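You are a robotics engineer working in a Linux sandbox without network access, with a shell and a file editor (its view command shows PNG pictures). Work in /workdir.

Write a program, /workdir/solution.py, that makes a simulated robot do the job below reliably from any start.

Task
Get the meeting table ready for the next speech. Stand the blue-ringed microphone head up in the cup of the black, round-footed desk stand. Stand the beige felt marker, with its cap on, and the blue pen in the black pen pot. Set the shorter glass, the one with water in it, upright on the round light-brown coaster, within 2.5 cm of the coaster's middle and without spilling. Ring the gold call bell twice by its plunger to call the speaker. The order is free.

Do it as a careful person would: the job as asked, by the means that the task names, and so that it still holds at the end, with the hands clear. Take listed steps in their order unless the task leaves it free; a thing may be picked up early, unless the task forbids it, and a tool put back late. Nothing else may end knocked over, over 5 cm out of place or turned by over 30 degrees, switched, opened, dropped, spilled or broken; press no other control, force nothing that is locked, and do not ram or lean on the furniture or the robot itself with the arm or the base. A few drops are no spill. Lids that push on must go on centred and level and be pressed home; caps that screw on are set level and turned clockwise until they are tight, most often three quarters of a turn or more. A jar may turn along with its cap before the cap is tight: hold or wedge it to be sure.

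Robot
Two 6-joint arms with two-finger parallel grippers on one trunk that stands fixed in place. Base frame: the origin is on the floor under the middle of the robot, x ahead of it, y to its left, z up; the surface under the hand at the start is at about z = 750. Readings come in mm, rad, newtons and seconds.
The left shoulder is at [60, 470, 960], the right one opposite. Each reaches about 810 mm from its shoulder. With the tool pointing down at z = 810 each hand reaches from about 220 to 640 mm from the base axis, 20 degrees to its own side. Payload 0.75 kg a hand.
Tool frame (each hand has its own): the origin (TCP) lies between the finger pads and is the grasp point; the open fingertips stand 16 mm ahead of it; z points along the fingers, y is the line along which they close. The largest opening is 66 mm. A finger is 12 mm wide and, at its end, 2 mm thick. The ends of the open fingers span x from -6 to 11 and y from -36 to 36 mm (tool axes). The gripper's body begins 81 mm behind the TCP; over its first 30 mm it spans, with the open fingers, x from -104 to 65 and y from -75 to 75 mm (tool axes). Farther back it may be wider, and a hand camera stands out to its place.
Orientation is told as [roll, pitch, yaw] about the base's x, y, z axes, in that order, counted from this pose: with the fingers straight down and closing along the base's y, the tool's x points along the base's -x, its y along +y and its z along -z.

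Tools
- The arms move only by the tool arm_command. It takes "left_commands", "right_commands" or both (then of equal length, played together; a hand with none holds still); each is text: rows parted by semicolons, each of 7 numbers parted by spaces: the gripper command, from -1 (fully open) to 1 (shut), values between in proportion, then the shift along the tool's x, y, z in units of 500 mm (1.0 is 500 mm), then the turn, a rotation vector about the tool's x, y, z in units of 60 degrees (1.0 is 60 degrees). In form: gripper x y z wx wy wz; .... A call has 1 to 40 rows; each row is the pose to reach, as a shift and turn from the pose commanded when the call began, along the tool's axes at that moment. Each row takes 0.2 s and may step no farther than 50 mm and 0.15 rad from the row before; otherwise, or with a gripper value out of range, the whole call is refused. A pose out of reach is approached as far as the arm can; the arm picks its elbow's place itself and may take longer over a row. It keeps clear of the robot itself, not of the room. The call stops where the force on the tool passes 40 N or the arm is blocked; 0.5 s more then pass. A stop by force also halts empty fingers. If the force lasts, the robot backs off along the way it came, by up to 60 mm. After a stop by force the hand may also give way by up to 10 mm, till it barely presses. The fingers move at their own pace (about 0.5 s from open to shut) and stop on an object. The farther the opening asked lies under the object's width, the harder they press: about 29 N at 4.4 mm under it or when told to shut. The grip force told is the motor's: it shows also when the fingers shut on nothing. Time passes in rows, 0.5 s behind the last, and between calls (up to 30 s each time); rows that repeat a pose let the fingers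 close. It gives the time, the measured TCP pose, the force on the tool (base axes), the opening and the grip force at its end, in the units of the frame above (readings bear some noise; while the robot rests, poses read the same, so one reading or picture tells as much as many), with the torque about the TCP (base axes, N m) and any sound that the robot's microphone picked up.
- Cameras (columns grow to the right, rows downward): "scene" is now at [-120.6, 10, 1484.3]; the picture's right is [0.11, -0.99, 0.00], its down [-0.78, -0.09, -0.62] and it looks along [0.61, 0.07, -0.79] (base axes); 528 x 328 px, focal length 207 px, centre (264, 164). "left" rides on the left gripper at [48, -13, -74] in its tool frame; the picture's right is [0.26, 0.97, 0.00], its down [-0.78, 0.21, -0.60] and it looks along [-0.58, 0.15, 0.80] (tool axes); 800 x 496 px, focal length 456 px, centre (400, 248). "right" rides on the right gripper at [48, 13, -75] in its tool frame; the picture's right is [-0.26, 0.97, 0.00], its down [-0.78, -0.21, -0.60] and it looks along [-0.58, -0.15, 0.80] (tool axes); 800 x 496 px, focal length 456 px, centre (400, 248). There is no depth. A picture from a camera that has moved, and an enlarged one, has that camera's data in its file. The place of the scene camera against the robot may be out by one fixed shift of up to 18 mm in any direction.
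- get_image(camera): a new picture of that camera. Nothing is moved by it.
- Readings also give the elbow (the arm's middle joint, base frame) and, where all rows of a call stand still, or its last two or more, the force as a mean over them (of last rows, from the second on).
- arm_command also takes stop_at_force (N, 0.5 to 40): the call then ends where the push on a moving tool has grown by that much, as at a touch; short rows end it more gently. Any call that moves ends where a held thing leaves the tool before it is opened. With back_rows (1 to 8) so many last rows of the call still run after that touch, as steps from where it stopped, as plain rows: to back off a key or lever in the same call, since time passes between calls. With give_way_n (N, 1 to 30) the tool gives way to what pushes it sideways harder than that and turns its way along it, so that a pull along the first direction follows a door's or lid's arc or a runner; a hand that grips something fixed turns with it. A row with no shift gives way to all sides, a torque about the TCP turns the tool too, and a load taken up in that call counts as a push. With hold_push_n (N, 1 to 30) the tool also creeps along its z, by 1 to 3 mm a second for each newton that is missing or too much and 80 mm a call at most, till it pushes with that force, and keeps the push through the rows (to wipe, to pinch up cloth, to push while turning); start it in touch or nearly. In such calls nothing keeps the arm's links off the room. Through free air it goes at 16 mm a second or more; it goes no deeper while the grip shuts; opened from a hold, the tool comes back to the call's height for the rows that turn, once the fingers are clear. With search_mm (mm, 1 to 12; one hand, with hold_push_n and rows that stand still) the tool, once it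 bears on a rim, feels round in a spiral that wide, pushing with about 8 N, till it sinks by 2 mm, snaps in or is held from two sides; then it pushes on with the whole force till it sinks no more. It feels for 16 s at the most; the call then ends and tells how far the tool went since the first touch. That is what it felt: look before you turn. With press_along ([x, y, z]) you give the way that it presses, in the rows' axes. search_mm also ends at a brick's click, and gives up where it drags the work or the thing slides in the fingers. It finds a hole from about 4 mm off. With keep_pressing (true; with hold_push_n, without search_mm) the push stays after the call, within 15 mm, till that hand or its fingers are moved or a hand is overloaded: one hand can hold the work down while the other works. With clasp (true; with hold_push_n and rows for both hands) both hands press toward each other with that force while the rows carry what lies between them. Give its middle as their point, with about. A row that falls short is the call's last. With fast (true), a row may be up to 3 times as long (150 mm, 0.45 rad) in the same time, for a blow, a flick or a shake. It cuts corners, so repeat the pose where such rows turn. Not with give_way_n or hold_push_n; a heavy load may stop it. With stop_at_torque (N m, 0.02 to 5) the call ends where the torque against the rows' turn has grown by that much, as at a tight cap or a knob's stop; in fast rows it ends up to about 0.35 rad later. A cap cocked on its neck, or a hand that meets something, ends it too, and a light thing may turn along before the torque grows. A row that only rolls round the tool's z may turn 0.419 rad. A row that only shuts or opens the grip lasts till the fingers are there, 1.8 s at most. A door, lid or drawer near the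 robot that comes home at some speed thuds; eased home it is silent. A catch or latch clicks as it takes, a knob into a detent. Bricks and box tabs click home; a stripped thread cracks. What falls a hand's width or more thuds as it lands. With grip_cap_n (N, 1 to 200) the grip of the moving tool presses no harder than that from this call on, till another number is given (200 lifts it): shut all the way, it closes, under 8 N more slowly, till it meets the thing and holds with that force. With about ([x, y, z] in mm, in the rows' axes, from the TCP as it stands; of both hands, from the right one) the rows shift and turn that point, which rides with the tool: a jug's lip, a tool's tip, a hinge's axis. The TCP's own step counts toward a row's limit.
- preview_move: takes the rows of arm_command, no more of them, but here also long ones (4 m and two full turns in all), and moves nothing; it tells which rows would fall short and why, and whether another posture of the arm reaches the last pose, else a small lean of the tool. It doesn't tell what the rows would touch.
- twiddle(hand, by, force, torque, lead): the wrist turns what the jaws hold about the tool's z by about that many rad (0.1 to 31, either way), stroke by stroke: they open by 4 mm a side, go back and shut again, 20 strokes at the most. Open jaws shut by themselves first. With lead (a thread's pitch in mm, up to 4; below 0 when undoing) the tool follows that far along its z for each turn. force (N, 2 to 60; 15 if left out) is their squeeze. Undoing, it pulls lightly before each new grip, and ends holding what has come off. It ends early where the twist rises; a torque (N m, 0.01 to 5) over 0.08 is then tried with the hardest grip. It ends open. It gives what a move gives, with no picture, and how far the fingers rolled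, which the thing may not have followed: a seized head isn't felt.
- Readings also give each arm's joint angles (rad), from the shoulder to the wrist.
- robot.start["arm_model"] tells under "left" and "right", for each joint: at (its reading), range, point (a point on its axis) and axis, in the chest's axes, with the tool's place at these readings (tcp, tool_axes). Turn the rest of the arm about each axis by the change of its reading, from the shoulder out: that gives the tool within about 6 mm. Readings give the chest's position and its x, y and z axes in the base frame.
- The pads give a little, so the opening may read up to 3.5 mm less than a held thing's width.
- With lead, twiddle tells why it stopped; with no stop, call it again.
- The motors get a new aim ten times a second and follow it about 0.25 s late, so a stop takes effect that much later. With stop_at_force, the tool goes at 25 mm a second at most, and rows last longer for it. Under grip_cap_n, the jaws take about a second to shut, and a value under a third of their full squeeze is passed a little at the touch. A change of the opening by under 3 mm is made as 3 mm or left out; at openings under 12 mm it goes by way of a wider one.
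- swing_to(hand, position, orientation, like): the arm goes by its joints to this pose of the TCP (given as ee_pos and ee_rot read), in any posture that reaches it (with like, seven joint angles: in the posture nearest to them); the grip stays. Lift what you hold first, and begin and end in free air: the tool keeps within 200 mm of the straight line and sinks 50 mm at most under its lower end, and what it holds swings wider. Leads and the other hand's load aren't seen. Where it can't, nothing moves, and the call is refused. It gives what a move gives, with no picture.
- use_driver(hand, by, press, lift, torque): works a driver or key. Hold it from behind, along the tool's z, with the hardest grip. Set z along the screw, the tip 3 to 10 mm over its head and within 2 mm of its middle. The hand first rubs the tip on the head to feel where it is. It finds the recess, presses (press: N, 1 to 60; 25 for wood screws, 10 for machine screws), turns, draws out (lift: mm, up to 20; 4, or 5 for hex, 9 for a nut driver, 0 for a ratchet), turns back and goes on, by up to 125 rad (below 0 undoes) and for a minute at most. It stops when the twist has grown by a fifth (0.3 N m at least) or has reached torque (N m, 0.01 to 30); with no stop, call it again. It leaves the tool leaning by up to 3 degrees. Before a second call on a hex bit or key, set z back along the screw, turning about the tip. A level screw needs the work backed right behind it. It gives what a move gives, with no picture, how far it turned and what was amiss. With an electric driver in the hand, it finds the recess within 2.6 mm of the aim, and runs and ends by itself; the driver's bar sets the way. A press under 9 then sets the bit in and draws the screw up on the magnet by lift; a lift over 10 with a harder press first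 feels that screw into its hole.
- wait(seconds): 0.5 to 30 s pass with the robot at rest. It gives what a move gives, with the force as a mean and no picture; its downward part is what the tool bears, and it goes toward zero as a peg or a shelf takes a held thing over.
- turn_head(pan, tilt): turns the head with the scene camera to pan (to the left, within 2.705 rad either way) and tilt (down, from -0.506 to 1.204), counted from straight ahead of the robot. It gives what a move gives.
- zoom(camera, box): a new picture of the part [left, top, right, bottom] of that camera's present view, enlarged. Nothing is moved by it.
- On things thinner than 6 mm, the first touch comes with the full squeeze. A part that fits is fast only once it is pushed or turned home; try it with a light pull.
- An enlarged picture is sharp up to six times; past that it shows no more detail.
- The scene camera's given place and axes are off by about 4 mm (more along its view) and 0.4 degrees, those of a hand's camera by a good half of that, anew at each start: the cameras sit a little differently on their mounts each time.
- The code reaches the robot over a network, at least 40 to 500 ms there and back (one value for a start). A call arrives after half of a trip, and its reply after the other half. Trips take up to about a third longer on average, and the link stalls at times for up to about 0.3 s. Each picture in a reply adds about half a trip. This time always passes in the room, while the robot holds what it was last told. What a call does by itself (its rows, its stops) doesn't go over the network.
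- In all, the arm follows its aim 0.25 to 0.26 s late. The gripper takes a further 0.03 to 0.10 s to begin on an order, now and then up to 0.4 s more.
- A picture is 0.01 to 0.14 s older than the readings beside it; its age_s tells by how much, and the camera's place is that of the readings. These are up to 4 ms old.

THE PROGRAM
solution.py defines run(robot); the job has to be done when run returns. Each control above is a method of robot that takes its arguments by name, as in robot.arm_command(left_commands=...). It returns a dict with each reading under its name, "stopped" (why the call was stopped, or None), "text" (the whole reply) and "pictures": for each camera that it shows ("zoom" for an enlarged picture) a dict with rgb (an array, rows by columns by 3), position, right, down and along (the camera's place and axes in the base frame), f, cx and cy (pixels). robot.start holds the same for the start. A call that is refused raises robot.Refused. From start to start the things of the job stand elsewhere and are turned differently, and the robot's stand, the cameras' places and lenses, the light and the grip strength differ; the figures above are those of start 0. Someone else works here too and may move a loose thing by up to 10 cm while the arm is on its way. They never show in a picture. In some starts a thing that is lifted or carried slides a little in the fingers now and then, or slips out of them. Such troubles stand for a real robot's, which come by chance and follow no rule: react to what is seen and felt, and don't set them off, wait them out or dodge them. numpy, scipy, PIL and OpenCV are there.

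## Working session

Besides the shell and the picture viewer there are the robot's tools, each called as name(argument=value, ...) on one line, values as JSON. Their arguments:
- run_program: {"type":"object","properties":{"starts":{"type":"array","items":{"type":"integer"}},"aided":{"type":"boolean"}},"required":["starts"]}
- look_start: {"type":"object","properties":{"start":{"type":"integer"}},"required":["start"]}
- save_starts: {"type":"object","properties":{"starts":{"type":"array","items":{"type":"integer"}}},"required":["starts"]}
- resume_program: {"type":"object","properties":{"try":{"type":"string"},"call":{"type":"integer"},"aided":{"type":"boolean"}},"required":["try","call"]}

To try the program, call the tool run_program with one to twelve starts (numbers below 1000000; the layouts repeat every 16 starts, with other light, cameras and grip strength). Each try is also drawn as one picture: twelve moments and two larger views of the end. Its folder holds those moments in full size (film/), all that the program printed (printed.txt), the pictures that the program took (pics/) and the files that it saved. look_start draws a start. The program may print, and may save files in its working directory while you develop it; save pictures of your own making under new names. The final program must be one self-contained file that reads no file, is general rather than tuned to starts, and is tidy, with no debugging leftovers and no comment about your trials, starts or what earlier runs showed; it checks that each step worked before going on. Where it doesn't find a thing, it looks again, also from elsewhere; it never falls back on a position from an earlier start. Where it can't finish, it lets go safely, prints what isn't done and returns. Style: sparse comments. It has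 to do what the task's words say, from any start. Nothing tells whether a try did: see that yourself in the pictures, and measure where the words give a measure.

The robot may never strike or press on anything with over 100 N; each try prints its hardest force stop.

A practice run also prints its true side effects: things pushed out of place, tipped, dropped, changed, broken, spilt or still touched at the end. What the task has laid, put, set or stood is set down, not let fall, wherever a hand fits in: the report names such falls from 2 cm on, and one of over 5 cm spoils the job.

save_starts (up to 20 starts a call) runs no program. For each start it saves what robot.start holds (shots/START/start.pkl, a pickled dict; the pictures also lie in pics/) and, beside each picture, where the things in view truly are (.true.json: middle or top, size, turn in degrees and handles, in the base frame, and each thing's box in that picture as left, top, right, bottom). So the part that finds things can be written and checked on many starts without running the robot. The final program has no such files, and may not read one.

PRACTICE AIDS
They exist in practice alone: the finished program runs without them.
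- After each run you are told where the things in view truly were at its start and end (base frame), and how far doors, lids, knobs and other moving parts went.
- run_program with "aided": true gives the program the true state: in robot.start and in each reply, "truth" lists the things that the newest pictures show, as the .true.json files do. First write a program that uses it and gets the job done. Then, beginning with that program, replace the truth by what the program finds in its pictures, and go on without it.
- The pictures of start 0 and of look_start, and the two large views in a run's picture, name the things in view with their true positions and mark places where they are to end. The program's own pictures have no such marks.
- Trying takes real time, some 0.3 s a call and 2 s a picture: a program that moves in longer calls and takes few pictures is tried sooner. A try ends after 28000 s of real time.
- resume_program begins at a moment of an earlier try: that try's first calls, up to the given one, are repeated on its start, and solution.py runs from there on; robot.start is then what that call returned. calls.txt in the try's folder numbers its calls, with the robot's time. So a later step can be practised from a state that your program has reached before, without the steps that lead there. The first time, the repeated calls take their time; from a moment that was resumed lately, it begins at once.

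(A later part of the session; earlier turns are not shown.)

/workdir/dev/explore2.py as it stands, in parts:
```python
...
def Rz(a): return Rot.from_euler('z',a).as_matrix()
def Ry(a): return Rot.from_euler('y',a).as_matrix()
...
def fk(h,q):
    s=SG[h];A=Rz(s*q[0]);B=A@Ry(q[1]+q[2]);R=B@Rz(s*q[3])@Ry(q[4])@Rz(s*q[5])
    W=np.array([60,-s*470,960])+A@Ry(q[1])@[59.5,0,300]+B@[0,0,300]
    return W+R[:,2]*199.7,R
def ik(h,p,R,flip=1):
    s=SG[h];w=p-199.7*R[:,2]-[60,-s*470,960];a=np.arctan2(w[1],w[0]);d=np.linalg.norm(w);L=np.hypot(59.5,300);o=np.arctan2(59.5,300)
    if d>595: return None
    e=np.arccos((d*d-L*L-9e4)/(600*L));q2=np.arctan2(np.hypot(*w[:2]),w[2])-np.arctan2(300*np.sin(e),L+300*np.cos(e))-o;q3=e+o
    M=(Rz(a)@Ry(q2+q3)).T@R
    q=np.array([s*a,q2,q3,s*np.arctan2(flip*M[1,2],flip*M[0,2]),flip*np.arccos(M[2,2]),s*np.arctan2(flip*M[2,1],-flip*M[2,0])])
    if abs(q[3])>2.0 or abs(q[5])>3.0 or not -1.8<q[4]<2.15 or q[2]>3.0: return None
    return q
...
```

```bash
cd /workdir; cat > dev/p1_geom.py <<'E'
import copy
import itertools

import cv2
import numpy as np
from scipy import ndimage, optimize
from scipy.spatial.transform import Rotation

TABLE = 750.0
UP = np.array([0.0, 0.0, 1.0])
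TOOL_DOWN = np.diag([-1.0, 1.0, -1.0])
SIDE = {"left": -1, "right": 1}
DEG = np.pi / 180


def unit(v):
    v = np.asarray(v, float)
    return v / np.linalg.norm(v, axis=-1, keepdims=True)


def turn(v):
    return Rotation.from_rotvec(v).as_matrix()


def turn_vector(R):
    return Rotation.from_matrix(R).as_rotvec()


def rot_z(a):
    c, s = np.cos(a), np.sin(a)
    return np.array([[c, -s, 0], [s, c, 0], [0, 0, 1.0]])


def rot_y(a):
    c, s = np.cos(a), np.sin(a)
    return np.array([[c, 0, s], [0, 1.0, 0], [-s, 0, c]])


def heading(a):
    return np.array([np.cos(a), np.sin(a), 0.0])


def across(axis):
    a = unit(np.cross(axis, [1.0, 0, 0] if abs(axis[0]) < 0.8 else [0, 1.0, 0]))
    return a, np.cross(axis, a)


def blur(a, sigma):
    return cv2.GaussianBlur(a, (0, 0), sigma)


def disc(r):
    return cv2.getStructuringElement(cv2.MORPH_ELLIPSE, (2 * r + 1, 2 * r + 1))


class View:
    """A picture and the pinhole camera that took it."""

    def __init__(self, picture):
        self.rgb = np.ascontiguousarray(picture["rgb"])
        self.eye = np.array(picture["position"], float)
        axes = np.array([picture["right"], picture["down"], picture["along"]]).T
        self.R = Rotation.from_matrix(axes).as_matrix()
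        self.f = float(picture["f"])
        self.centre = np.array([picture["cx"], picture["cy"]]) - 0.5
        self.free = np.ones(self.rgb.shape[:2], np.uint8)

    def at(self, eye, R):
        v = copy.copy(self)
        v.eye, v.R = eye, R
        return v

    def nudged(self, d):
        return self.at(self.eye + d[:3], turn(d[3:]) @ self.R)

    def project(self, points):
        q = (points - self.eye) @ self.R
        uv = self.f * q[..., :2] / np.maximum(q[..., 2:], 1.0) + self.centre
        return np.where(q[..., 2:] > 1.0, uv, -1e4)

    def rays(self, uv):
        xy = (np.asarray(uv, float) - self.centre) / self.f
        return np.concatenate([xy, np.ones(xy.shape[:-1] + (1,))], -1) @ self.R.T

    def on_level(self, uv, z):
        r = self.rays(uv)
        return self.eye + r * (z - self.eye[2]) / r[..., 2:]

    def warp(self, points):
        uv = self.project(points).astype(np.float32)
        rgb = cv2.remap(self.rgb, uv, None, cv2.INTER_LINEAR, borderMode=cv2.BORDER_REPLICATE)
        return rgb, cv2.remap(self.free, uv, None, cv2.INTER_NEAREST) > 0
E
cat > tmp/reg3.py <<'E'
exec(open('dev/p1_geom.py').read())
import pickle,sys,time
np.set_printoptions(suppress=True,precision=2,linewidth=200)
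X0,Y0,N,M=200,-500,680,850
gx,gy=np.meshgrid(X0+np.arange(N),Y0+np.arange(M),indexing='ij')
G=np.stack([gx,gy,gx*0+750],-1).astype(float)
def grain(rgb,ok):
    f=rgb.astype(np.float32)/255
    l=np.log(f[...,2]*.6+f[...,1]*.4+.06)
    s=blur(l,1.0)
    g=np.hypot(cv2.Sobel(s,-1,1,0),cv2.Sobel(s,-1,0,1))/8
    bad=(g>0.055)|(blur(f[...,1],1.5)>.96)
    ok=ok&(cv2.dilate(bad.astype(np.uint8),disc(2))==0)
    w=ok.astype(np.float32)
    def bl(a,s): return blur(a*w,s)/(blur(w,s)+1e-6)
    b=bl(l,1.0)-bl(l,3.5)
    b=b/(np.sqrt(bl(b*b,4))+3e-3)
    return b*w,ok
def fingermask(c,h):
    m=np.ones(c.rgb.shape[:2],np.uint8)
    for p in ([(0,325),(250,170),(275,210),(215,496),(0,496)],[(535,92),(800,105),(800,496),(720,496),(535,140)]):
        p=np.array(p)
        if h=='left': p[:,0]=800-p[:,0]
        cv2.fillPoly(m,[p],0)
    return cv2.erode(m,np.ones((25,25),np.uint8))
def mkref(LOG):
    RF=np.zeros((N,M),np.float32);W=RF.copy();IM=np.zeros((N,M,3),np.uint8)
    for l in LOG:
        if l[0]=='zoom':
            im,ok=View(l[2]['pictures']['zoom']).warp(G);IM[ok]=im[ok]
            f,ok=grain(im,ok);RF+=f;W+=ok
    return RF/np.maximum(W,1),W>0,IM
def peak(r):
    _,v,_,(b,a)=cv2.minMaxLoc(r)
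    if min(a,b)==0 or a==r.shape[0]-1 or b==r.shape[1]-1: return 0,0,0
    return v,a+(r[a+1,b]-r[a-1,b])/(2*(2*v-r[a+1,b]-r[a-1,b])+1e-9),b+(r[a,b+1]-r[a,b-1])/(2*(2*v-r[a,b+1]-r[a,b-1])+1e-9)
def register(c0,RF,RO):
    c=c0;x=np.zeros(6)
    for it,(S,P,st) in enumerate([(60,18,18),(7,14,16),(3,12,14)]):
        im,ok=c.warp(G);d=G-c.eye
        dist=np.linalg.norm(d,axis=-1)
        ok&=dist**2/c.eye[2].__sub__(750)<1100
        F,ok=grain(im,ok)
        RP=np.pad(RF,S);A=[];B=[];W=[]
        for i in range(P,N-P,st):
            for j in range(P,M-P,st):
                if ok[i-P:i+P,j-P:j+P].mean()<.7: continue
                v,a,b=peak(cv2.matchTemplate(RP[i-P:i+P+2*S,j-P:j+P+2*S],F[i-P:i+P,j-P:j+P],cv2.TM_CCORR_NORMED))
                if v<(.3 if it==0 else .4): continue
                A.append(G[i,j]+[a-S,b-S,0]);B.append(G[i,j]);W.append(v)
        if len(A)<8: return None
        A=np.array(A);B=np.array(B);W=np.array(W)
        if it==0:
            H,inl=cv2.estimateAffine2D(B[:,:2].copy(),A[:,:2].copy(),method=cv2.RANSAC,ransacReprojThreshold=4,maxIters=5000)
            k=inl[:,0]>0;A=A[k];B=B[k];W=W[k]
        B=c.project(B)
        err=lambda x:(c0.nudged(x).on_level(B,750)-A)[:,:2]
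        s=optimize.least_squares(lambda x:np.r_[err(x).ravel()/.3,x[:3]/30,x[3:]/.1],x,loss='cauchy' if it else 'soft_l1',x_scale=[1,1,1,.003,.003,.003]); x=s.x
        c=c0.nudged(x); e=np.linalg.norm(err(x),axis=1)
    k=e<.9
    return c,x,A[k],B[k],len(e),k.sum(),np.median(e),np.sqrt(np.diag(np.linalg.inv(s.jac.T@s.jac))),F
if __name__=='__main__':
  for s in sys.argv[1:]:
    start,LOG=pickle.load(open(f'runs/{s}/log.pkl','rb'))
    RF,RO,IM=mkref(LOG);OUT=[]
    for l in [l for l in LOG if l[0]=='cal']:
        h=l[1];c0=View(l[2]['pictures'][h]);c0.free=fingermask(c0,h)
        o=register(c0,RF,RO)
        if o is None: print(h,'none');continue
        c,x,A,B,n,ni,me,sd,F=o
        p=np.array(l[3][h+'_ee_pos']);R=Rotation.from_euler('xyz',l[3][h+'_ee_rot']).as_matrix()@TOOL_DOWN
        pt=c.eye+turn(x[3:])@(p-c0.eye)
        q=np.array(l[3][h+'_joint angles'])[[0,1,3,4,5,6]]
        if s==sys.argv[1]: print(h[0],np.degrees(q).round(0),'dp',(pt-p).round(1),'dw',np.degrees(x[3:]),n,ni,round(me,2))
        pic=dict(l[2]['pictures'][h]);pic['rgb']=np.zeros((2,2,3),np.uint8)
        if ni>25 and ni>.5*n: OUT.append(dict(h=h,q=q,qc=l[4],p=p,R=R,pic=pic,x=x,A=A,B=B))
    print(s,len(OUT))
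    pickle.dump((LOG[0][2]['pictures']['scene'],OUT),open(f'tmp/cal_{s}.pkl','wb'))
    cv2.imwrite('tmp/m.png',np.hstack([IM[...,::-1],np.dstack([np.clip(RF*60+128,0,255).astype(np.uint8)]*3)])[::-1,::-1])
E
time python3 tmp/reg3.py 003_start1 003_start2 003_start3 003_start6
```

```text
r [ 51.   1. 131.  51. -28. 149.] dp [ -2.6 -15.6  -0.3] dw [-0.53 -0.35 -2.37] 302 253 0.38
r [  24.    8.   98.   -1.   56. -122.] dp [-6.1 -5.2  1.5] dw [ 2.24 -0.2   0.55] 329 282 0.39
r [ 37.  43.  39.  -3. 104. 119.] dp [-10.1  -2.9  -1.2] dw [3.08 1.24 1.74] 189 173 0.3
r [20. 45. 49. -1. 92. 23.] dp [-11.9  -5.9  -0.8] dw [ 3.46 -0.13  1.28] 239 220 0.33
r [  31.   32.   62.   -1.   88. -121.] dp [-5.9 -3.7 -0.2] dw [3.01 0.6  1.25] 184 160 0.33
r [33. 22. 80. -0. 83. 45.] dp [-11.9  -4.3  -0.8] dw [3.12 0.54 1.01] 316 278 0.28
r [ 44.  14. 100.  -4.  52. 101.] dp [-10.4  -3.6  -0.7] dw [1.97 0.62 0.38] 253 217 0.28
r [  48.   14.   94.  -12.   40. -153.] dp [-6.3 -5.5  1.2] dw [1.3  0.45 0.33] 221 194 0.35
r [ 16.  32.  64.  11.  69. 167.] dp [-5.5 -3.6  2.6] dw [ 2.41 -0.6   0.87] 271 241 0.36
r [49. 10. 99. -6. 46. 84.] dp [-10.4  -5.9  -1. ] dw [1.67 0.47 0.4 ] 297 267 0.26
r [31. 47. 44. 23. 65. 76.] dp [-8.  -8.4  4. ] dw [ 2.59 -0.87  0.58] 171 144 0.37
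r [ 50.  17.  94.  -9.  39. 158.] dp [-7.9 -4.8  0.3] dw [1.47 0.45 0.21] 158 134 0.35
r [  34.   39.   56.   -6.   75. -153.] dp [-5.8 -3.9  0. ] dw [2.38 0.82 1.21] 158 126 0.42
r [ 25.  39.  58.   1.  80. -21.] dp [-9.  -7.4 -1. ] dw [ 2.94 -0.14  0.96] 232 200 0.42
l [ 71.  41.  51. -35.  62. 158.] dp [-6.5 -2.1 -1.1] dw [-1.54  0.8   0.62] 289 249 0.32
l [ 41.  34.  63.  -1.  88. -78.] dp [ -8.7 -10.1   0.8] dw [-1.24  0.8   1.11] 152 118 0.38
l [49. 23. 86. 34. 51. 68.] dp [-0.8 -5.8  2.7] dw [-1.3   0.69  1.8 ] 236 221 0.26
l [37. 14. 96. 34. 53. 51.] dp [-0.4 -6.   3.3] dw [-1.38  0.46  1.77] 199 157 0.37
l [ 30.  36.  57.  -2.  74. -99.] dp [-9.5 -8.2  0.9] dw [-1.49  0.43  1.09] 177 131 0.56
l [53. 23. 78. -0. 64. 71.] dp [-3.8 -8.   2. ] dw [-1.63  0.5   1.29] 225 198 0.27
l [37. 17. 88.  2. 68. -7.] dp [ -5.  -11.7   2.6] dw [-1.62  0.45  1.41] 141 118 0.42
l [  42.   26.   75.   -8.   60. -162.] dp [-7.8 -3.7 -0.7] dw [-1.59  0.56  1.21] 162 128 0.45
l [ 31.  43.  48.  -1.  90. -79.] dp [-8.5 -9.7  1.2] dw [-1.39  0.46  0.97] 126 96 0.51
l [ 47.  24.  91. -57.  39. -51.] dp [-10.7  -6.1  -2.8] dw [-1.66  1.03  1.  ] 189 151 0.48
l [ 39.  20.  91. -13.  55. -50.] dp [ -7.9 -10.3  -0.5] dw [-1.81  0.73  1.23] 128 87 0.56
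l [ 54.  46.  39.   1.  88. -43.] dp [-9.8 -9.2  1.9] dw [-1.33  1.07  0.87] 173 142 0.43
l [  39.   30.   75.   -6.   54. -110.] dp [-9.9 -6.4 -0.9] dw [-1.69  0.6   1.29] 107 85 0.37
l [ 64.  39.  54. -18.  62. -71.] dp [-11.   -5.8   0.2] dw [-1.25  1.47  0.82] 62 40 0.56
003_start1 28
003_start2 28
003_start3 28
003_start6 27
real	0m50.247s
user	0m49.878s
sys	0m1.690s
```

View /workdir/tmp/m.png

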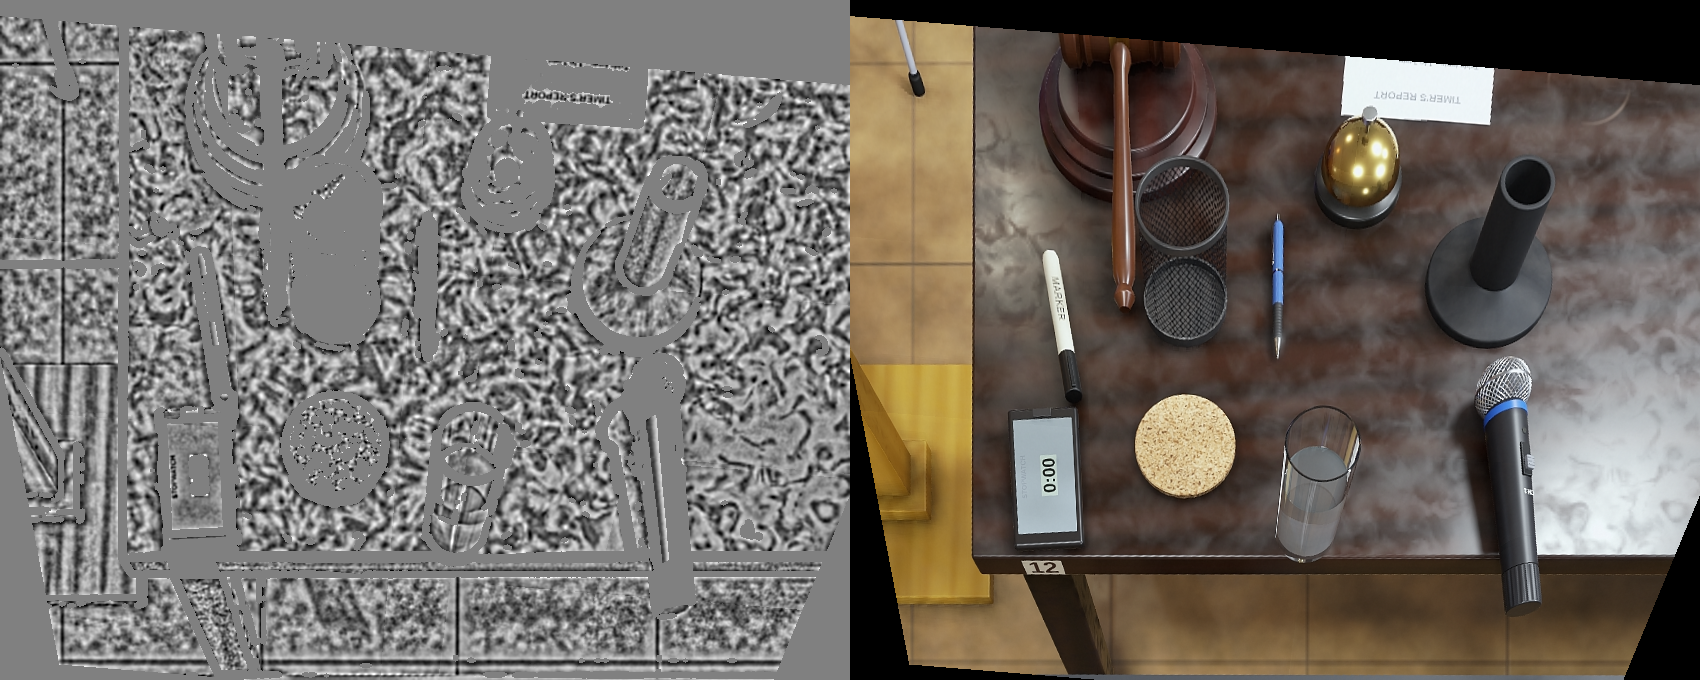

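```bash
cd /workdir; cat > tmp/fit.py <<'E'
exec(open('dev/p1_geom.py').read())
import pickle,sys
np.set_printoptions(suppress=True,precision=2,linewidth=220)
def chain(h,q):
    s=SIDE[h];A=rot_z(s*q[0]);B=A@rot_y(q[1]+q[2]);C=B@rot_z(s*q[3]);D=C@rot_y(q[4]);R=D@rot_z(s*q[5])
    S=np.array([60,-s*470,960.]);E=S+A@rot_y(q[1])@[59.5,0,300];W=E+B@[0,0,300];p=W+R[:,2]*199.7
    ax=np.array([[0,0,s],A[:,1],A[:,1],s*B[:,2],C[:,1],s*R[:,2]]);pt=np.array([S,S,E,W,W,W])
    return p,R,ax,pt
def basis(o,opt):
    h=o['h'];p,R,ax,pt=chain(h,o['q']);eye=np.array(o['pic']['position'])
    J=np.vstack([np.cross(ax,eye-pt).T,ax.T])
    S,E,W=pt[1],pt[2],pt[3]
    ms=[(1,(S+E)/2,.8),(2,(E+W)/2,.6),(4,W+R@[-10,0,70],.8)]
    tau=np.array([sum(m*9.8e-3*np.cross(c-pt[j],-UP)@ax[j] for k,c,m in ms if k>=j or (k==4 and j==5)) for j in range(6)])
    cols=[J*DEG*3];names=['off%d'%j for j in range(6)]
    cols.append(np.vstack([R*3,np.zeros((3,3))]));cols.append(np.vstack([np.zeros((3,3)),R*DEG*.5]));names+=['cam']*6
    if 'g' in opt: cols.append((J*tau*DEG)[:,1:]);names+=['g%d'%j for j in range(1,6)]
    if 's' in opt: cols.append((J*np.tanh(tau/.03)*DEG)[:,3:]);names+=['s%d'%j for j in range(3,6)]
    if 'b' in opt: cols.append(J*np.clip((o['q']-o['qc']-np.radians([0,1.4,.4,0,0,0]))/np.radians([.15,.8,.4,.2,.2,.2]),-1,1)*DEG*.5);names+=['b%d'%j for j in range(6)]
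    if 'B' in opt: cols.append(np.vstack([np.eye(3)*5,np.zeros((3,3))]));cols.append(np.vstack([np.cross(np.eye(3),eye-S).T,np.eye(3)])[:,:2]*DEG);names+=['base']*5
    if 'q' in opt: cols.append(J*(o['q']-[.7,.4,1.4,0,1,0])*DEG);names+=['q%d'%j for j in range(6)]
    if 'L' in opt: cols.append(np.vstack([np.array([unit(E-S),unit(W-E)]).T*3,np.zeros((3,2))]));names+=['len']*2
    if 'T' in opt: cols.append(np.vstack([np.cross(R.T,eye-W).T,R])[:,:2]*DEG*2);names+=['tool']*2
    if 'c' in opt: cols.append(J*np.sin(o['q'])*DEG);cols.append(J*np.cos(o['q'])*DEG);names+=['sin']*6+['cos']*6
    return np.hstack(cols),names
def load(s):
    sc,O=pickle.load(open(f'tmp/cal_{s}.pkl','rb'));S=View(sc)
    for o in O:
        c=View(o['pic']);su=S.project(o['A'])
        f=lambda z:(c.nudged(o['x']+z[:6]).on_level(o['B'],750)-S.nudged(z[6:]).on_level(su,750))[:,:2].ravel()/.4
        st=np.array([.1]*3+[1e-4]*3+[.1]*3+[1e-4]*3);r=f(np.zeros(12))
        J=np.array([(f(np.eye(12)[i]*st[i])-r)/st[i] for i in range(12)]).T
        o['Q']=np.linalg.qr(np.c_[J,r],mode='r')[:12]
    return O
def fit(O,opt,sp=.5,sr=.1):
    n=basis(O[0],opt)[0].shape[1];N=6+2*n+6*len(O);rows=[];rhs=[]
    ss=np.array([10,10,10,.4*DEG,.4*DEG,.4*DEG]);sv=np.array([sp]*3+[sr*DEG]*3)
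    for k,o in enumerate(O):
        A=np.zeros((12,N));Q=o['Q'];b=6+n*(o['h']=='left')
        A[:,:6]=Q[:,6:12]*ss;A[:,b:b+n]=Q[:,:6]@basis(o,opt)[0];A[:,6+2*n+6*k:][:,:6]=Q[:,:6]*sv
        rows.append(A);rhs.append(Q[:,:6]@o['x']-Q[:,12])
    A=np.vstack(rows+[np.eye(N)]);b=np.r_[np.concatenate(rhs),np.zeros(N)]
    x=np.linalg.lstsq(A,b,rcond=None)[0]
    res=x[6+2*n:].reshape(-1,6)*sv
    for k,o in enumerate(O): res[k,:3]+=np.cross(res[k,3:],o['p']-np.array(o['pic']['position']))
    res[:,3:]/=DEG
    return x[:6]*[10,10,10,.4,.4,.4],x[6:6+n],x[6+n:6+2*n],res,((A@x-b)**2).sum()
if __name__=='__main__':
  D={s:load(s) for s in ['003_start1','003_start2','003_start3','003_start6']}
  for opt in ['','g','s','b','B','q','L','T','c','gs','gb','gsb','gsbBqLT']:
    R=[fit(O,opt) for O in D.values()]
    print(opt.ljust(8),np.sqrt((np.vstack([r[3] for r in R])**2).mean(0)),[int(r[4]) for r in R])
  opt='gsb';print(basis(D['003_start1'][0],opt)[1])
  for O in D.values():
    r=fit(O,opt);print(r[0]);print(r[1]);print(r[2])
E
python3 tmp/fit.py
```

```text
         [0.44 0.55 0.76 0.1  0.08 0.07] [4646, 3827, 4786, 3585]
g        [0.43 0.53 0.73 0.1  0.07 0.06] [4636, 3825, 4774, 3569]
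s        [0.45 0.53 0.75 0.1  0.07 0.06] [4644, 3822, 4784, 3568]
b        [0.47 0.51 0.74 0.1  0.08 0.07] [4632, 3817, 4752, 3568]
B        [0.4  0.52 0.61 0.08 0.06 0.04] [4594, 3744, 4748, 3470]
q        [0.42 0.47 0.76 0.1  0.09 0.1 ] [4595, 3801, 4719, 3553]
L        [0.43 0.51 0.73 0.1  0.07 0.06] [4563, 3823, 4765, 3541]
T        [0.44 0.55 0.76 0.1  0.08 0.07] [4646, 3826, 4785, 3585]
c        [0.39 0.48 0.73 0.1  0.09 0.1 ] [4577, 3792, 4690, 3531]
gs       [0.43 0.53 0.73 0.1  0.07 0.06] [4634, 3818, 4770, 3559]
gb       [0.47 0.5  0.72 0.09 0.08 0.07] [4624, 3815, 4742, 3549]
gsb      [0.46 0.49 0.72 0.09 0.08 0.07] [4620, 3807, 4735, 3534]
gsbBqLT  [0.41 0.37 0.51 0.07 0.07 0.11] [4244, 3525, 4289, 3270]
['off0', 'off1', 'off2', 'off3', 'off4', 'off5', 'cam', 'cam', 'cam', 'cam', 'cam', 'cam', 'g1', 'g2', 'g3', 'g4', 'g5', 's3', 's4', 's5', 'b0', 'b1', 'b2', 'b3', 'b4', 'b5']
[11.99  5.74  0.08 -0.17  0.12  0.21]
[-0.35 -0.09  0.08  0.94 -0.36 -0.9   0.69 -0.44  0.61  0.21 -0.21 -0.1   0.    0.    0.23  0.79 -0.01 -0.01 -0.06 -0.05  0.04 -0.04 -0.   -0.13 -0.04  0.01]
[-0.19  0.11  0.01  0.47 -0.23  0.26 -1.12 -0.38 -0.23  0.56 -0.07  0.09 -0.03 -0.03 -0.14  0.24  0.24  0.01 -0.1  -0.05  0.12  0.12  0.24  0.    0.09  0.01]
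[-11.21   8.92  -0.77   0.19   0.39  -1.03]
[-0.43  0.01 -0.15  0.55  1.16  0.11  0.    0.46 -0.26  0.26  0.64 -0.04  0.    0.11  0.23 -0.16  0.01 -0.01  0.16 -0.04  0.09  0.08  0.05 -0.02  0.04  0.04]
[ 0.68  0.06  0.05 -1.15 -0.71 -1.07 -1.58  0.03  0.74  0.02 -0.16  0.28 -0.02  0.06  0.23 -0.67  0.03 -0.05  0.2  -0.07 -0.02  0.01 -0.05  0.01  0.02 -0.1 ]
[-8.45  3.56  6.24  0.16 -0.22  0.74]
[ 0.31  0.11 -0.08 -0.3  -0.07  0.65 -0.57 -0.32 -0.29  0.02  0.46  0.12 -0.02  0.05  0.53  0.12  0.04 -0.06 -0.   -0.05  0.1   0.06  0.03  0.06  0.06 -0.01]
[-0.01 -0.03  0.22 -0.46  0.65  0.37 -0.82  0.04  0.54  0.37 -0.61 -0.02  0.02 -0.11 -0.49  0.65  0.05 -0.04 -0.23 -0.03  0.04 -0.13 -0.15  0.37 -0.26 -0.01]
[16.23  1.16 -6.57  0.3   0.23  0.12]
[-0.25  0.06 -0.08  0.63  0.34  0.46 -0.3  -0.86  0.68 -0.1  -0.08  0.17 -0.03  0.13 -1.03  0.63  0.08  0.12 -0.18 -0.08  0.18  0.01  0.18  0.    0.09  0.07]
[-0.09  0.12 -0.69  0.3  -0.07  0.57 -0.71  0.24  0.24  0.05  0.21 -0.06 -0.06  0.6   0.01 -0.27 -0.02  0.12  1.41 -0.03  0.13  0.02 -0.07 -0.09 -0.03  0.04]
```

```bash
cd /workdir; cat > tmp/fit2.py <<'E'
exec(open('tmp/fit.py').read().split("if __name__")[0])
def tauf(h,q):
    p,R,ax,pt=chain(h,q);S,E,W=pt[1],pt[2],pt[3]
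    ms=[(1,(S+E)/2,.8),(2,(E+W)/2,.6),(5,W+R@[-10,0,70],.8)]
    return np.array([sum(m*9.8e-3*np.cross(c-pt[j],-UP)@ax[j] for k,c,m in ms if k>=j) for j in range(6)])
def run(s,opt):
    sc,O=pickle.load(open(f'tmp/cal_{s}.pkl','rb'));S=View(sc)
    for o in O:
        o['su']=S.project(o['A']);o['v']=View(o['pic']);o['tau']=tauf(o['h'],o['q'])
        o['lag']=np.clip((o['q']-o['qc']-np.radians([0,1.4,.4,0,0,0]))/np.radians([.15,.8,.4,.2,.2,.2]),-1,1)
    n=34
    def f(x,split=False):
        s=S.nudged(x[:6]*[10,10,10,.4*DEG,.4*DEG,.4*DEG]);out=[]
        if 'f' in opt: s.f=s.f*(1+.01*x[6])
        for o in O:
            y=x[7+n*(o['h']=='left'):][:n]
            dq=y[:6]*3*DEG
            if 'g' in opt: dq=dq+y[12:18]*o['tau']*DEG
            if 'b' in opt: dq=dq+y[18:24]*o['lag']*DEG*.3
            if 's' in opt: dq=dq+y[24:30]*np.tanh(o['tau']/.03)*DEG*.5
            p0,R0,_,_=chain(o['h'],o['q']);p,R,_,_=chain(o['h'],o['q']+dq);D=R@R0.T;v=o['v']
            c=v.at(o['p']+p-p0+D@(v.eye-o['p'])+R@y[6:9]*3,turn(R@y[9:12]*.4*DEG)@D@v.R)
            B=o['B']
            if 'f' in opt: c.f=c.f*(1+.01*y[30])
            if 'k' in opt: d=(B-c.centre)/c.f;B=c.centre+c.f*d*(1+.02*y[31]*(d*d).sum(1,keepdims=True))
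            if 'c' in opt: B=B+y[32:34]*2
            out.append((c.on_level(B,750)-s.on_level(o['su'],750))[:,:2].ravel())
        if split: return out
        return np.r_[np.concatenate(out)/.4,x]
    r=optimize.least_squares(f,np.zeros(7+2*n),method='lm')
    e=f(r.x,True)
    print(s,opt.ljust(6),'rms %.3f'%np.sqrt(np.mean(np.concatenate(e)**2)),'mean shift rms',np.sqrt(np.mean([a.reshape(-1,2).mean(0)**2 for a in e])).round(3))
    return r.x
for s in ['003_start1','003_start6']:
    for opt in ['','g','gb','gs','gf','gk','gc','gbsfkc']:
        x=run(s,opt)
    print(x[:7]);
    for y in(x[7:41],x[41:]): print(y[:6]*3,y[6:12],'g',y[12:18],'\n   b',y[18:24],'s',y[24:30],y[30:])
E
time python3 tmp/fit2.py
```

```text
003_start1        rms 0.391 mean shift rms 0.198
003_start1 g      rms 0.368 mean shift rms 0.171
003_start1 gb     rms 0.358 mean shift rms 0.16
003_start1 gs     rms 0.352 mean shift rms 0.141
003_start1 gf     rms 0.368 mean shift rms 0.174
003_start1 gk     rms 0.368 mean shift rms 0.17
003_start1 gc     rms 0.366 mean shift rms 0.169
003_start1 gbsfkc rms 0.334 mean shift rms 0.121
[ 1.13  0.67  0.18 -0.53  0.39  0.55 -0.48]
[-1.04 -0.25  0.14  2.81 -0.83 -2.74] [ 0.7  -0.29  0.37  0.28  0.   -0.15] g [ 0.    0.02 -0.03 -0.13  0.63  2.38] 
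   b [0.03 0.02 0.1  0.08 0.04 0.03] s [ 0.   -0.02  0.01  0.01 -0.13 -0.25] [-0.32  0.01 -0.24  0.38]
[-0.54 -0.42 -0.69  1.28 -0.61  1.2 ] [-1.04 -0.43  0.09  0.8   0.21  0.94] g [ 0.    0.04  0.23  0.4  -0.45  1.93] 
   b [-0.06 -0.02 -0.11 -0.07 -0.09  0.  ] s [ 0.   -0.02 -0.03 -0.01  0.15 -0.17] [-0.34 -0.03 -0.05  0.83]
003_start6        rms 0.518 mean shift rms 0.298
003_start6 g      rms 0.468 mean shift rms 0.22
003_start6 gb     rms 0.432 mean shift rms 0.182
003_start6 gs     rms 0.459 mean shift rms 0.212
003_start6 gf     rms 0.456 mean shift rms 0.215
003_start6 gk     rms 0.465 mean shift rms 0.214
003_start6 gc     rms 0.463 mean shift rms 0.215
003_start6 gbsfkc rms 0.408 mean shift rms 0.165
[0.65 0.05 0.57 1.15 0.9  0.11 0.43]
[-0.78 -0.71  0.67  2.03  0.95  2.36] [-0.44 -0.97  0.53 -0.41  0.25 -2.15] g [0.   0.05 0.01 0.31 0.1  1.27] 
   b [ 0.08  0.04  0.08 -0.1   0.15 -0.05] s [ 0.   -0.04  0.04 -0.03 -0.12  0.  ] [-0.67  0.1  -0.35  0.56]
[-0.11 -0.22 -0.97  0.73 -0.68  2.16] [-0.16  0.11 -0.54  0.07  0.5   0.96] g [ 0.    0.01  0.36  0.41 -1.47 -2.29] 
   b [-0.08  0.01 -0.1  -0.27  0.1  -0.16] s [ 0.   -0.01 -0.05  0.01  4.12  0.1 ] [-0.21 -0.06  0.25  1.07]
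real	0m46.249s
user	0m47.613s
sys	0m0.431s
```

```bash
cd /workdir; python3 - <<'E'
s=open('dev/explore2.py').read().split("LOG=[]")[0]
s+='''
LOG=[]
def run(robot):
    out=open('out.txt','w')
    def pr(*a): print(*a,file=out,flush=True)
    def rd(r): return {k:v for k,v in r.items() if k not in('pictures','text')}
    cmd={};grip={'left':-1,'right':-1}
    def swing(h,q):
        p,R=fk(h,q)
        r=robot.swing_to(hand=h,position=p.tolist(),orientation=Rot.from_matrix(R@R0).as_euler('xyz').tolist(),like=np.insert(q,2,0).tolist())
        cmd[h]=(p,R);return r
    def ori(yaw,tilt,roll=0): return Rz(np.radians(yaw))@Ry(-np.radians(tilt))@R0@Rz(np.radians(roll))
    def rows(h,P,g=None,**k):
        if g is not None: grip[h]=g
        p0,Rc=cmd[h]
        t=';'.join(' '.join('%.5f'%v for v in [grip[h],*(Rc.T@(p-p0)/500),*(Rot.from_matrix(Rc.T@R).as_rotvec()/np.radians(60))]) for p,R in P)
        r=robot.arm_command(**{h+'_commands':t},**k);cmd[h]=P[-1];return r
    def meas(h,r): return np.array(r[h+'_ee_pos']),Rot.from_euler('xyz',r[h+'_ee_rot']).as_matrix()@R0
    def extra(r): return [l for l in r['text'].split('\\n') if not l.startswith(('left','right','chest','head','time'))]
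    def shift(h,d,n=1,**k):
        p,R=cmd[h];r=rows(h,[(p+np.array(d)*(i+1)/n,R) for i in range(n)],**k)
        pr(r['time_s'],'cmd',cmd[h][0],'meas',meas(h,r)[0],'F',r[h+'_ft_force'],r['stopped'],extra(r));return r
    def zoom(p,half=140,tag=''):
        c=robot.get_image(camera='scene')['pictures']['scene'];q=np.array([c['right'],c['down'],c['along']])@(p-c['position']);uv=q[:2]/q[2]*c['f']+[c['cx'],c['cy']];w=half/q[2]*c['f']
        r=robot.zoom(camera='scene',box=[uv[0]-w*1.6,uv[1]-w,uv[0]+w*1.6,uv[1]+w]);LOG.append(('grip','zoom',r,last,tag))
    swing('left',ik('left',np.array([280,400,1080.]),ori(0,0)))
    robot.turn_head(pan=-0.08,tilt=0.7)
    h='right'
    for o in [(90,48,0),(90,48,90),(90,48,-90),(0,-38,0),(80,90,48),(80,90,-42),(80,90,138)]:
        p=np.array([300,-40,1060.]);R=ori(*o)
        if o[0]==90: R=Ry(np.radians(-45))@ori(90,90,o[2])
        q=ik(h,p,R,1)
        if q is None: q=ik(h,p,R,-1)
        if q is None: pr('no ik',o);continue
        try: last=rd(swing(h,q))
        except robot.Refused as e: pr(o,e);continue
        zoom(p-R[:,2]*70,110,o)
    swing(h,ik(h,np.array([400,-400,900.]),ori(0,0)))
    for g in (-1,-.5,0,.5,.8,1):
        r=rows(h,[cmd[h]]*4,g);pr(g,r['right_width'],r['right_finger_force'])
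        LOG.append(('fing',h,robot.get_image(camera=h),rd(r),g))
    pr('friction')
    q=ik(h,np.array([520,-350,850.]),ori(15,25));swing(h,q)
    for j,steps in [(1,[.4]*6+[-.4]*10+[.1]*3+[2,.1,.1,.1]),(0,[.1]*7+[-.1]*9),(2,[.25]*6+[-.25]*8)]:
        for s in steps:
            q=q.copy();q[j]+=np.radians(s);r=rows(h,[fk(h,q)]);m=ik(h,*meas(h,r))
            pr(j,s,'cmd %.2f meas %.2f'%(np.degrees(q[j]),np.degrees(m[j])),'lag',np.degrees(m-q))
        for k in range(2):
            r=robot.wait(seconds=3);pr('wait',np.degrees(ik(h,*meas(h,r))-q))
    pr('touch')
    swing(h,ik(h,np.array([520,-380,830.]),ori(15,25)))
    shift(h,[0,0,-52],3)
    for i in range(12): shift(h,[0,0,-2.5])
    for i in range(8): shift(h,[0,0,5])
    shift(h,[0,0,20],2)
    pr('stop');shift(h,[0,0,-70],14,stop_at_force=6)
    r=shift(h,[0,0,0],2);shift(h,[0,0,80],3)
    pr('bell')
    swing(h,ik(h,np.array([520,-330,960.]),ori(15,25)))
    R=ori(32,40);top=np.array([650,-100,811.])-R[:,2]*13
    swing(h,ik(h,top+[0,0,90],R));last=rd(shift(h,[0,0,-70],4));zoom(top,70)
    for i in range(12): last=rd(shift(h,[0,0,-2.5]))
    zoom(top,70);LOG.append(('bell',h,robot.get_image(camera=h),last,0))
    shift(h,[0,0,50],2)
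    shift(h,[0,0,-50],2)
    shift(h,[0,0,50],2)
    shift(h,[0,0,50],2)
    pickle.dump((robot.start,LOG),open('log.pkl','wb'))
'''
open('solution.py','w').write(s)
E
```

```text
(no output)
```

run_program(starts=[0], aided=true)

```text
start 0: the program ran to its end; ended at 152 s after 143 calls; force stops 1, the hardest at 44 N; side effects: none; picture: runs/004_start0/film.png
truly, at the start (base frame, mm): blue-ringed microphone middle [349.0, -246.0, 770.0], turned 91.0 degrees; cup of the desk stand top [550.0, -230.0, 770.0], turned 0.0 degrees; felt marker middle [511.0, 193.0, 758.0], turned -79.0 degrees; pen pot top [530.0, 70.0, 754.0], turned 0.0 degrees; pen middle [490.0, -121.0, 755.0], turned 177.0 degrees; water glass middle [348.0, -73.0, 810.0], turned 121.0 degrees; coaster middle [392.0, 102.0, 753.0], turned 3.0 degrees; bell plunger middle [650.0, -100.0, 809.0], slid to -0.0 (shut 0.0, open 6.0); blue microphone switch middle [347.0, -257.0, 789.0], slid to -0.0 (shut 0.0, open 10.0); blue microphone's battery cap middle [240.0, -260.0, 764.0], turned 91.0 degrees; mobile phone middle [355.0, 208.0, 755.0], turned 3.0 degrees; microphone desk stand middle [550.0, -230.0, 797.0], turned 0.0 degrees; phone stopwatch key middle [416.0, 211.0, 761.0], slid to -0.0 (shut 0.0, open 1.0); marker cap middle [454.0, 183.0, 760.0], turned -79.0 degrees; pen pot middle [530.0, 70.0, 799.0], turned 0.0 degrees; call bell middle [650.0, -100.0, 773.0], turned 0.0 degrees
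truly, at the end (base frame, mm): blue-ringed microphone middle [349.0, -246.0, 770.0], turned 91.0 degrees; cup of the desk stand top [550.0, -230.0, 770.0], turned 0.0 degrees; felt marker middle [511.0, 193.0, 758.0], turned -79.0 degrees; pen pot top [530.0, 70.0, 754.0], turned 0.0 degrees; pen middle [490.0, -121.0, 755.0], turned 177.0 degrees; water glass middle [348.0, -73.0, 810.0], turned 121.0 degrees; coaster middle [392.0, 102.0, 753.0], turned 3.0 degrees; bell plunger middle [660.0, -94.0, 809.0], slid to -0.0 (shut 0.0, open 6.0); call bell middle [660.0, -94.0, 773.0], turned 0.0 degrees; microphone desk stand middle [550.0, -230.0, 797.0], turned 0.0 degrees; timing report middle [820.0, -165.0, 750.0], its own corners [[920.0, -246.0, 750.0], [930.0, -99.0, 750.0], [720.0, -84.0, 750.0], [710.0, -231.0, 750.0]], 100% lying open; pen pot middle [530.0, 70.0, 799.0], turned 0.0 degrees; wooden gavel middle [646.0, 130.0, 786.0], turned 0.0 degrees; sound block middle [720.0, 128.0, 764.0], turned 0.0 degrees; sugar sachet middle [930.0, -30.0, 752.0], turned 0.0 degrees; marker cap middle [454.0, 183.0, 760.0], turned -79.0 degrees
truly, parts that move: bell plunger slides from 0 (shut) to 6 (open) mm: -0 at the start, -0 to 6 on the way, -0 at the end; blue microphone switch slides from 0 (shut) to 10 (open) mm: -0 at the start, -0 to -0 on the way, -0 at the end; phone stopwatch key slides from 0 (shut) to 1 (open) mm: -0 at the start, -0 to -0 on the way, -0 at the end
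```

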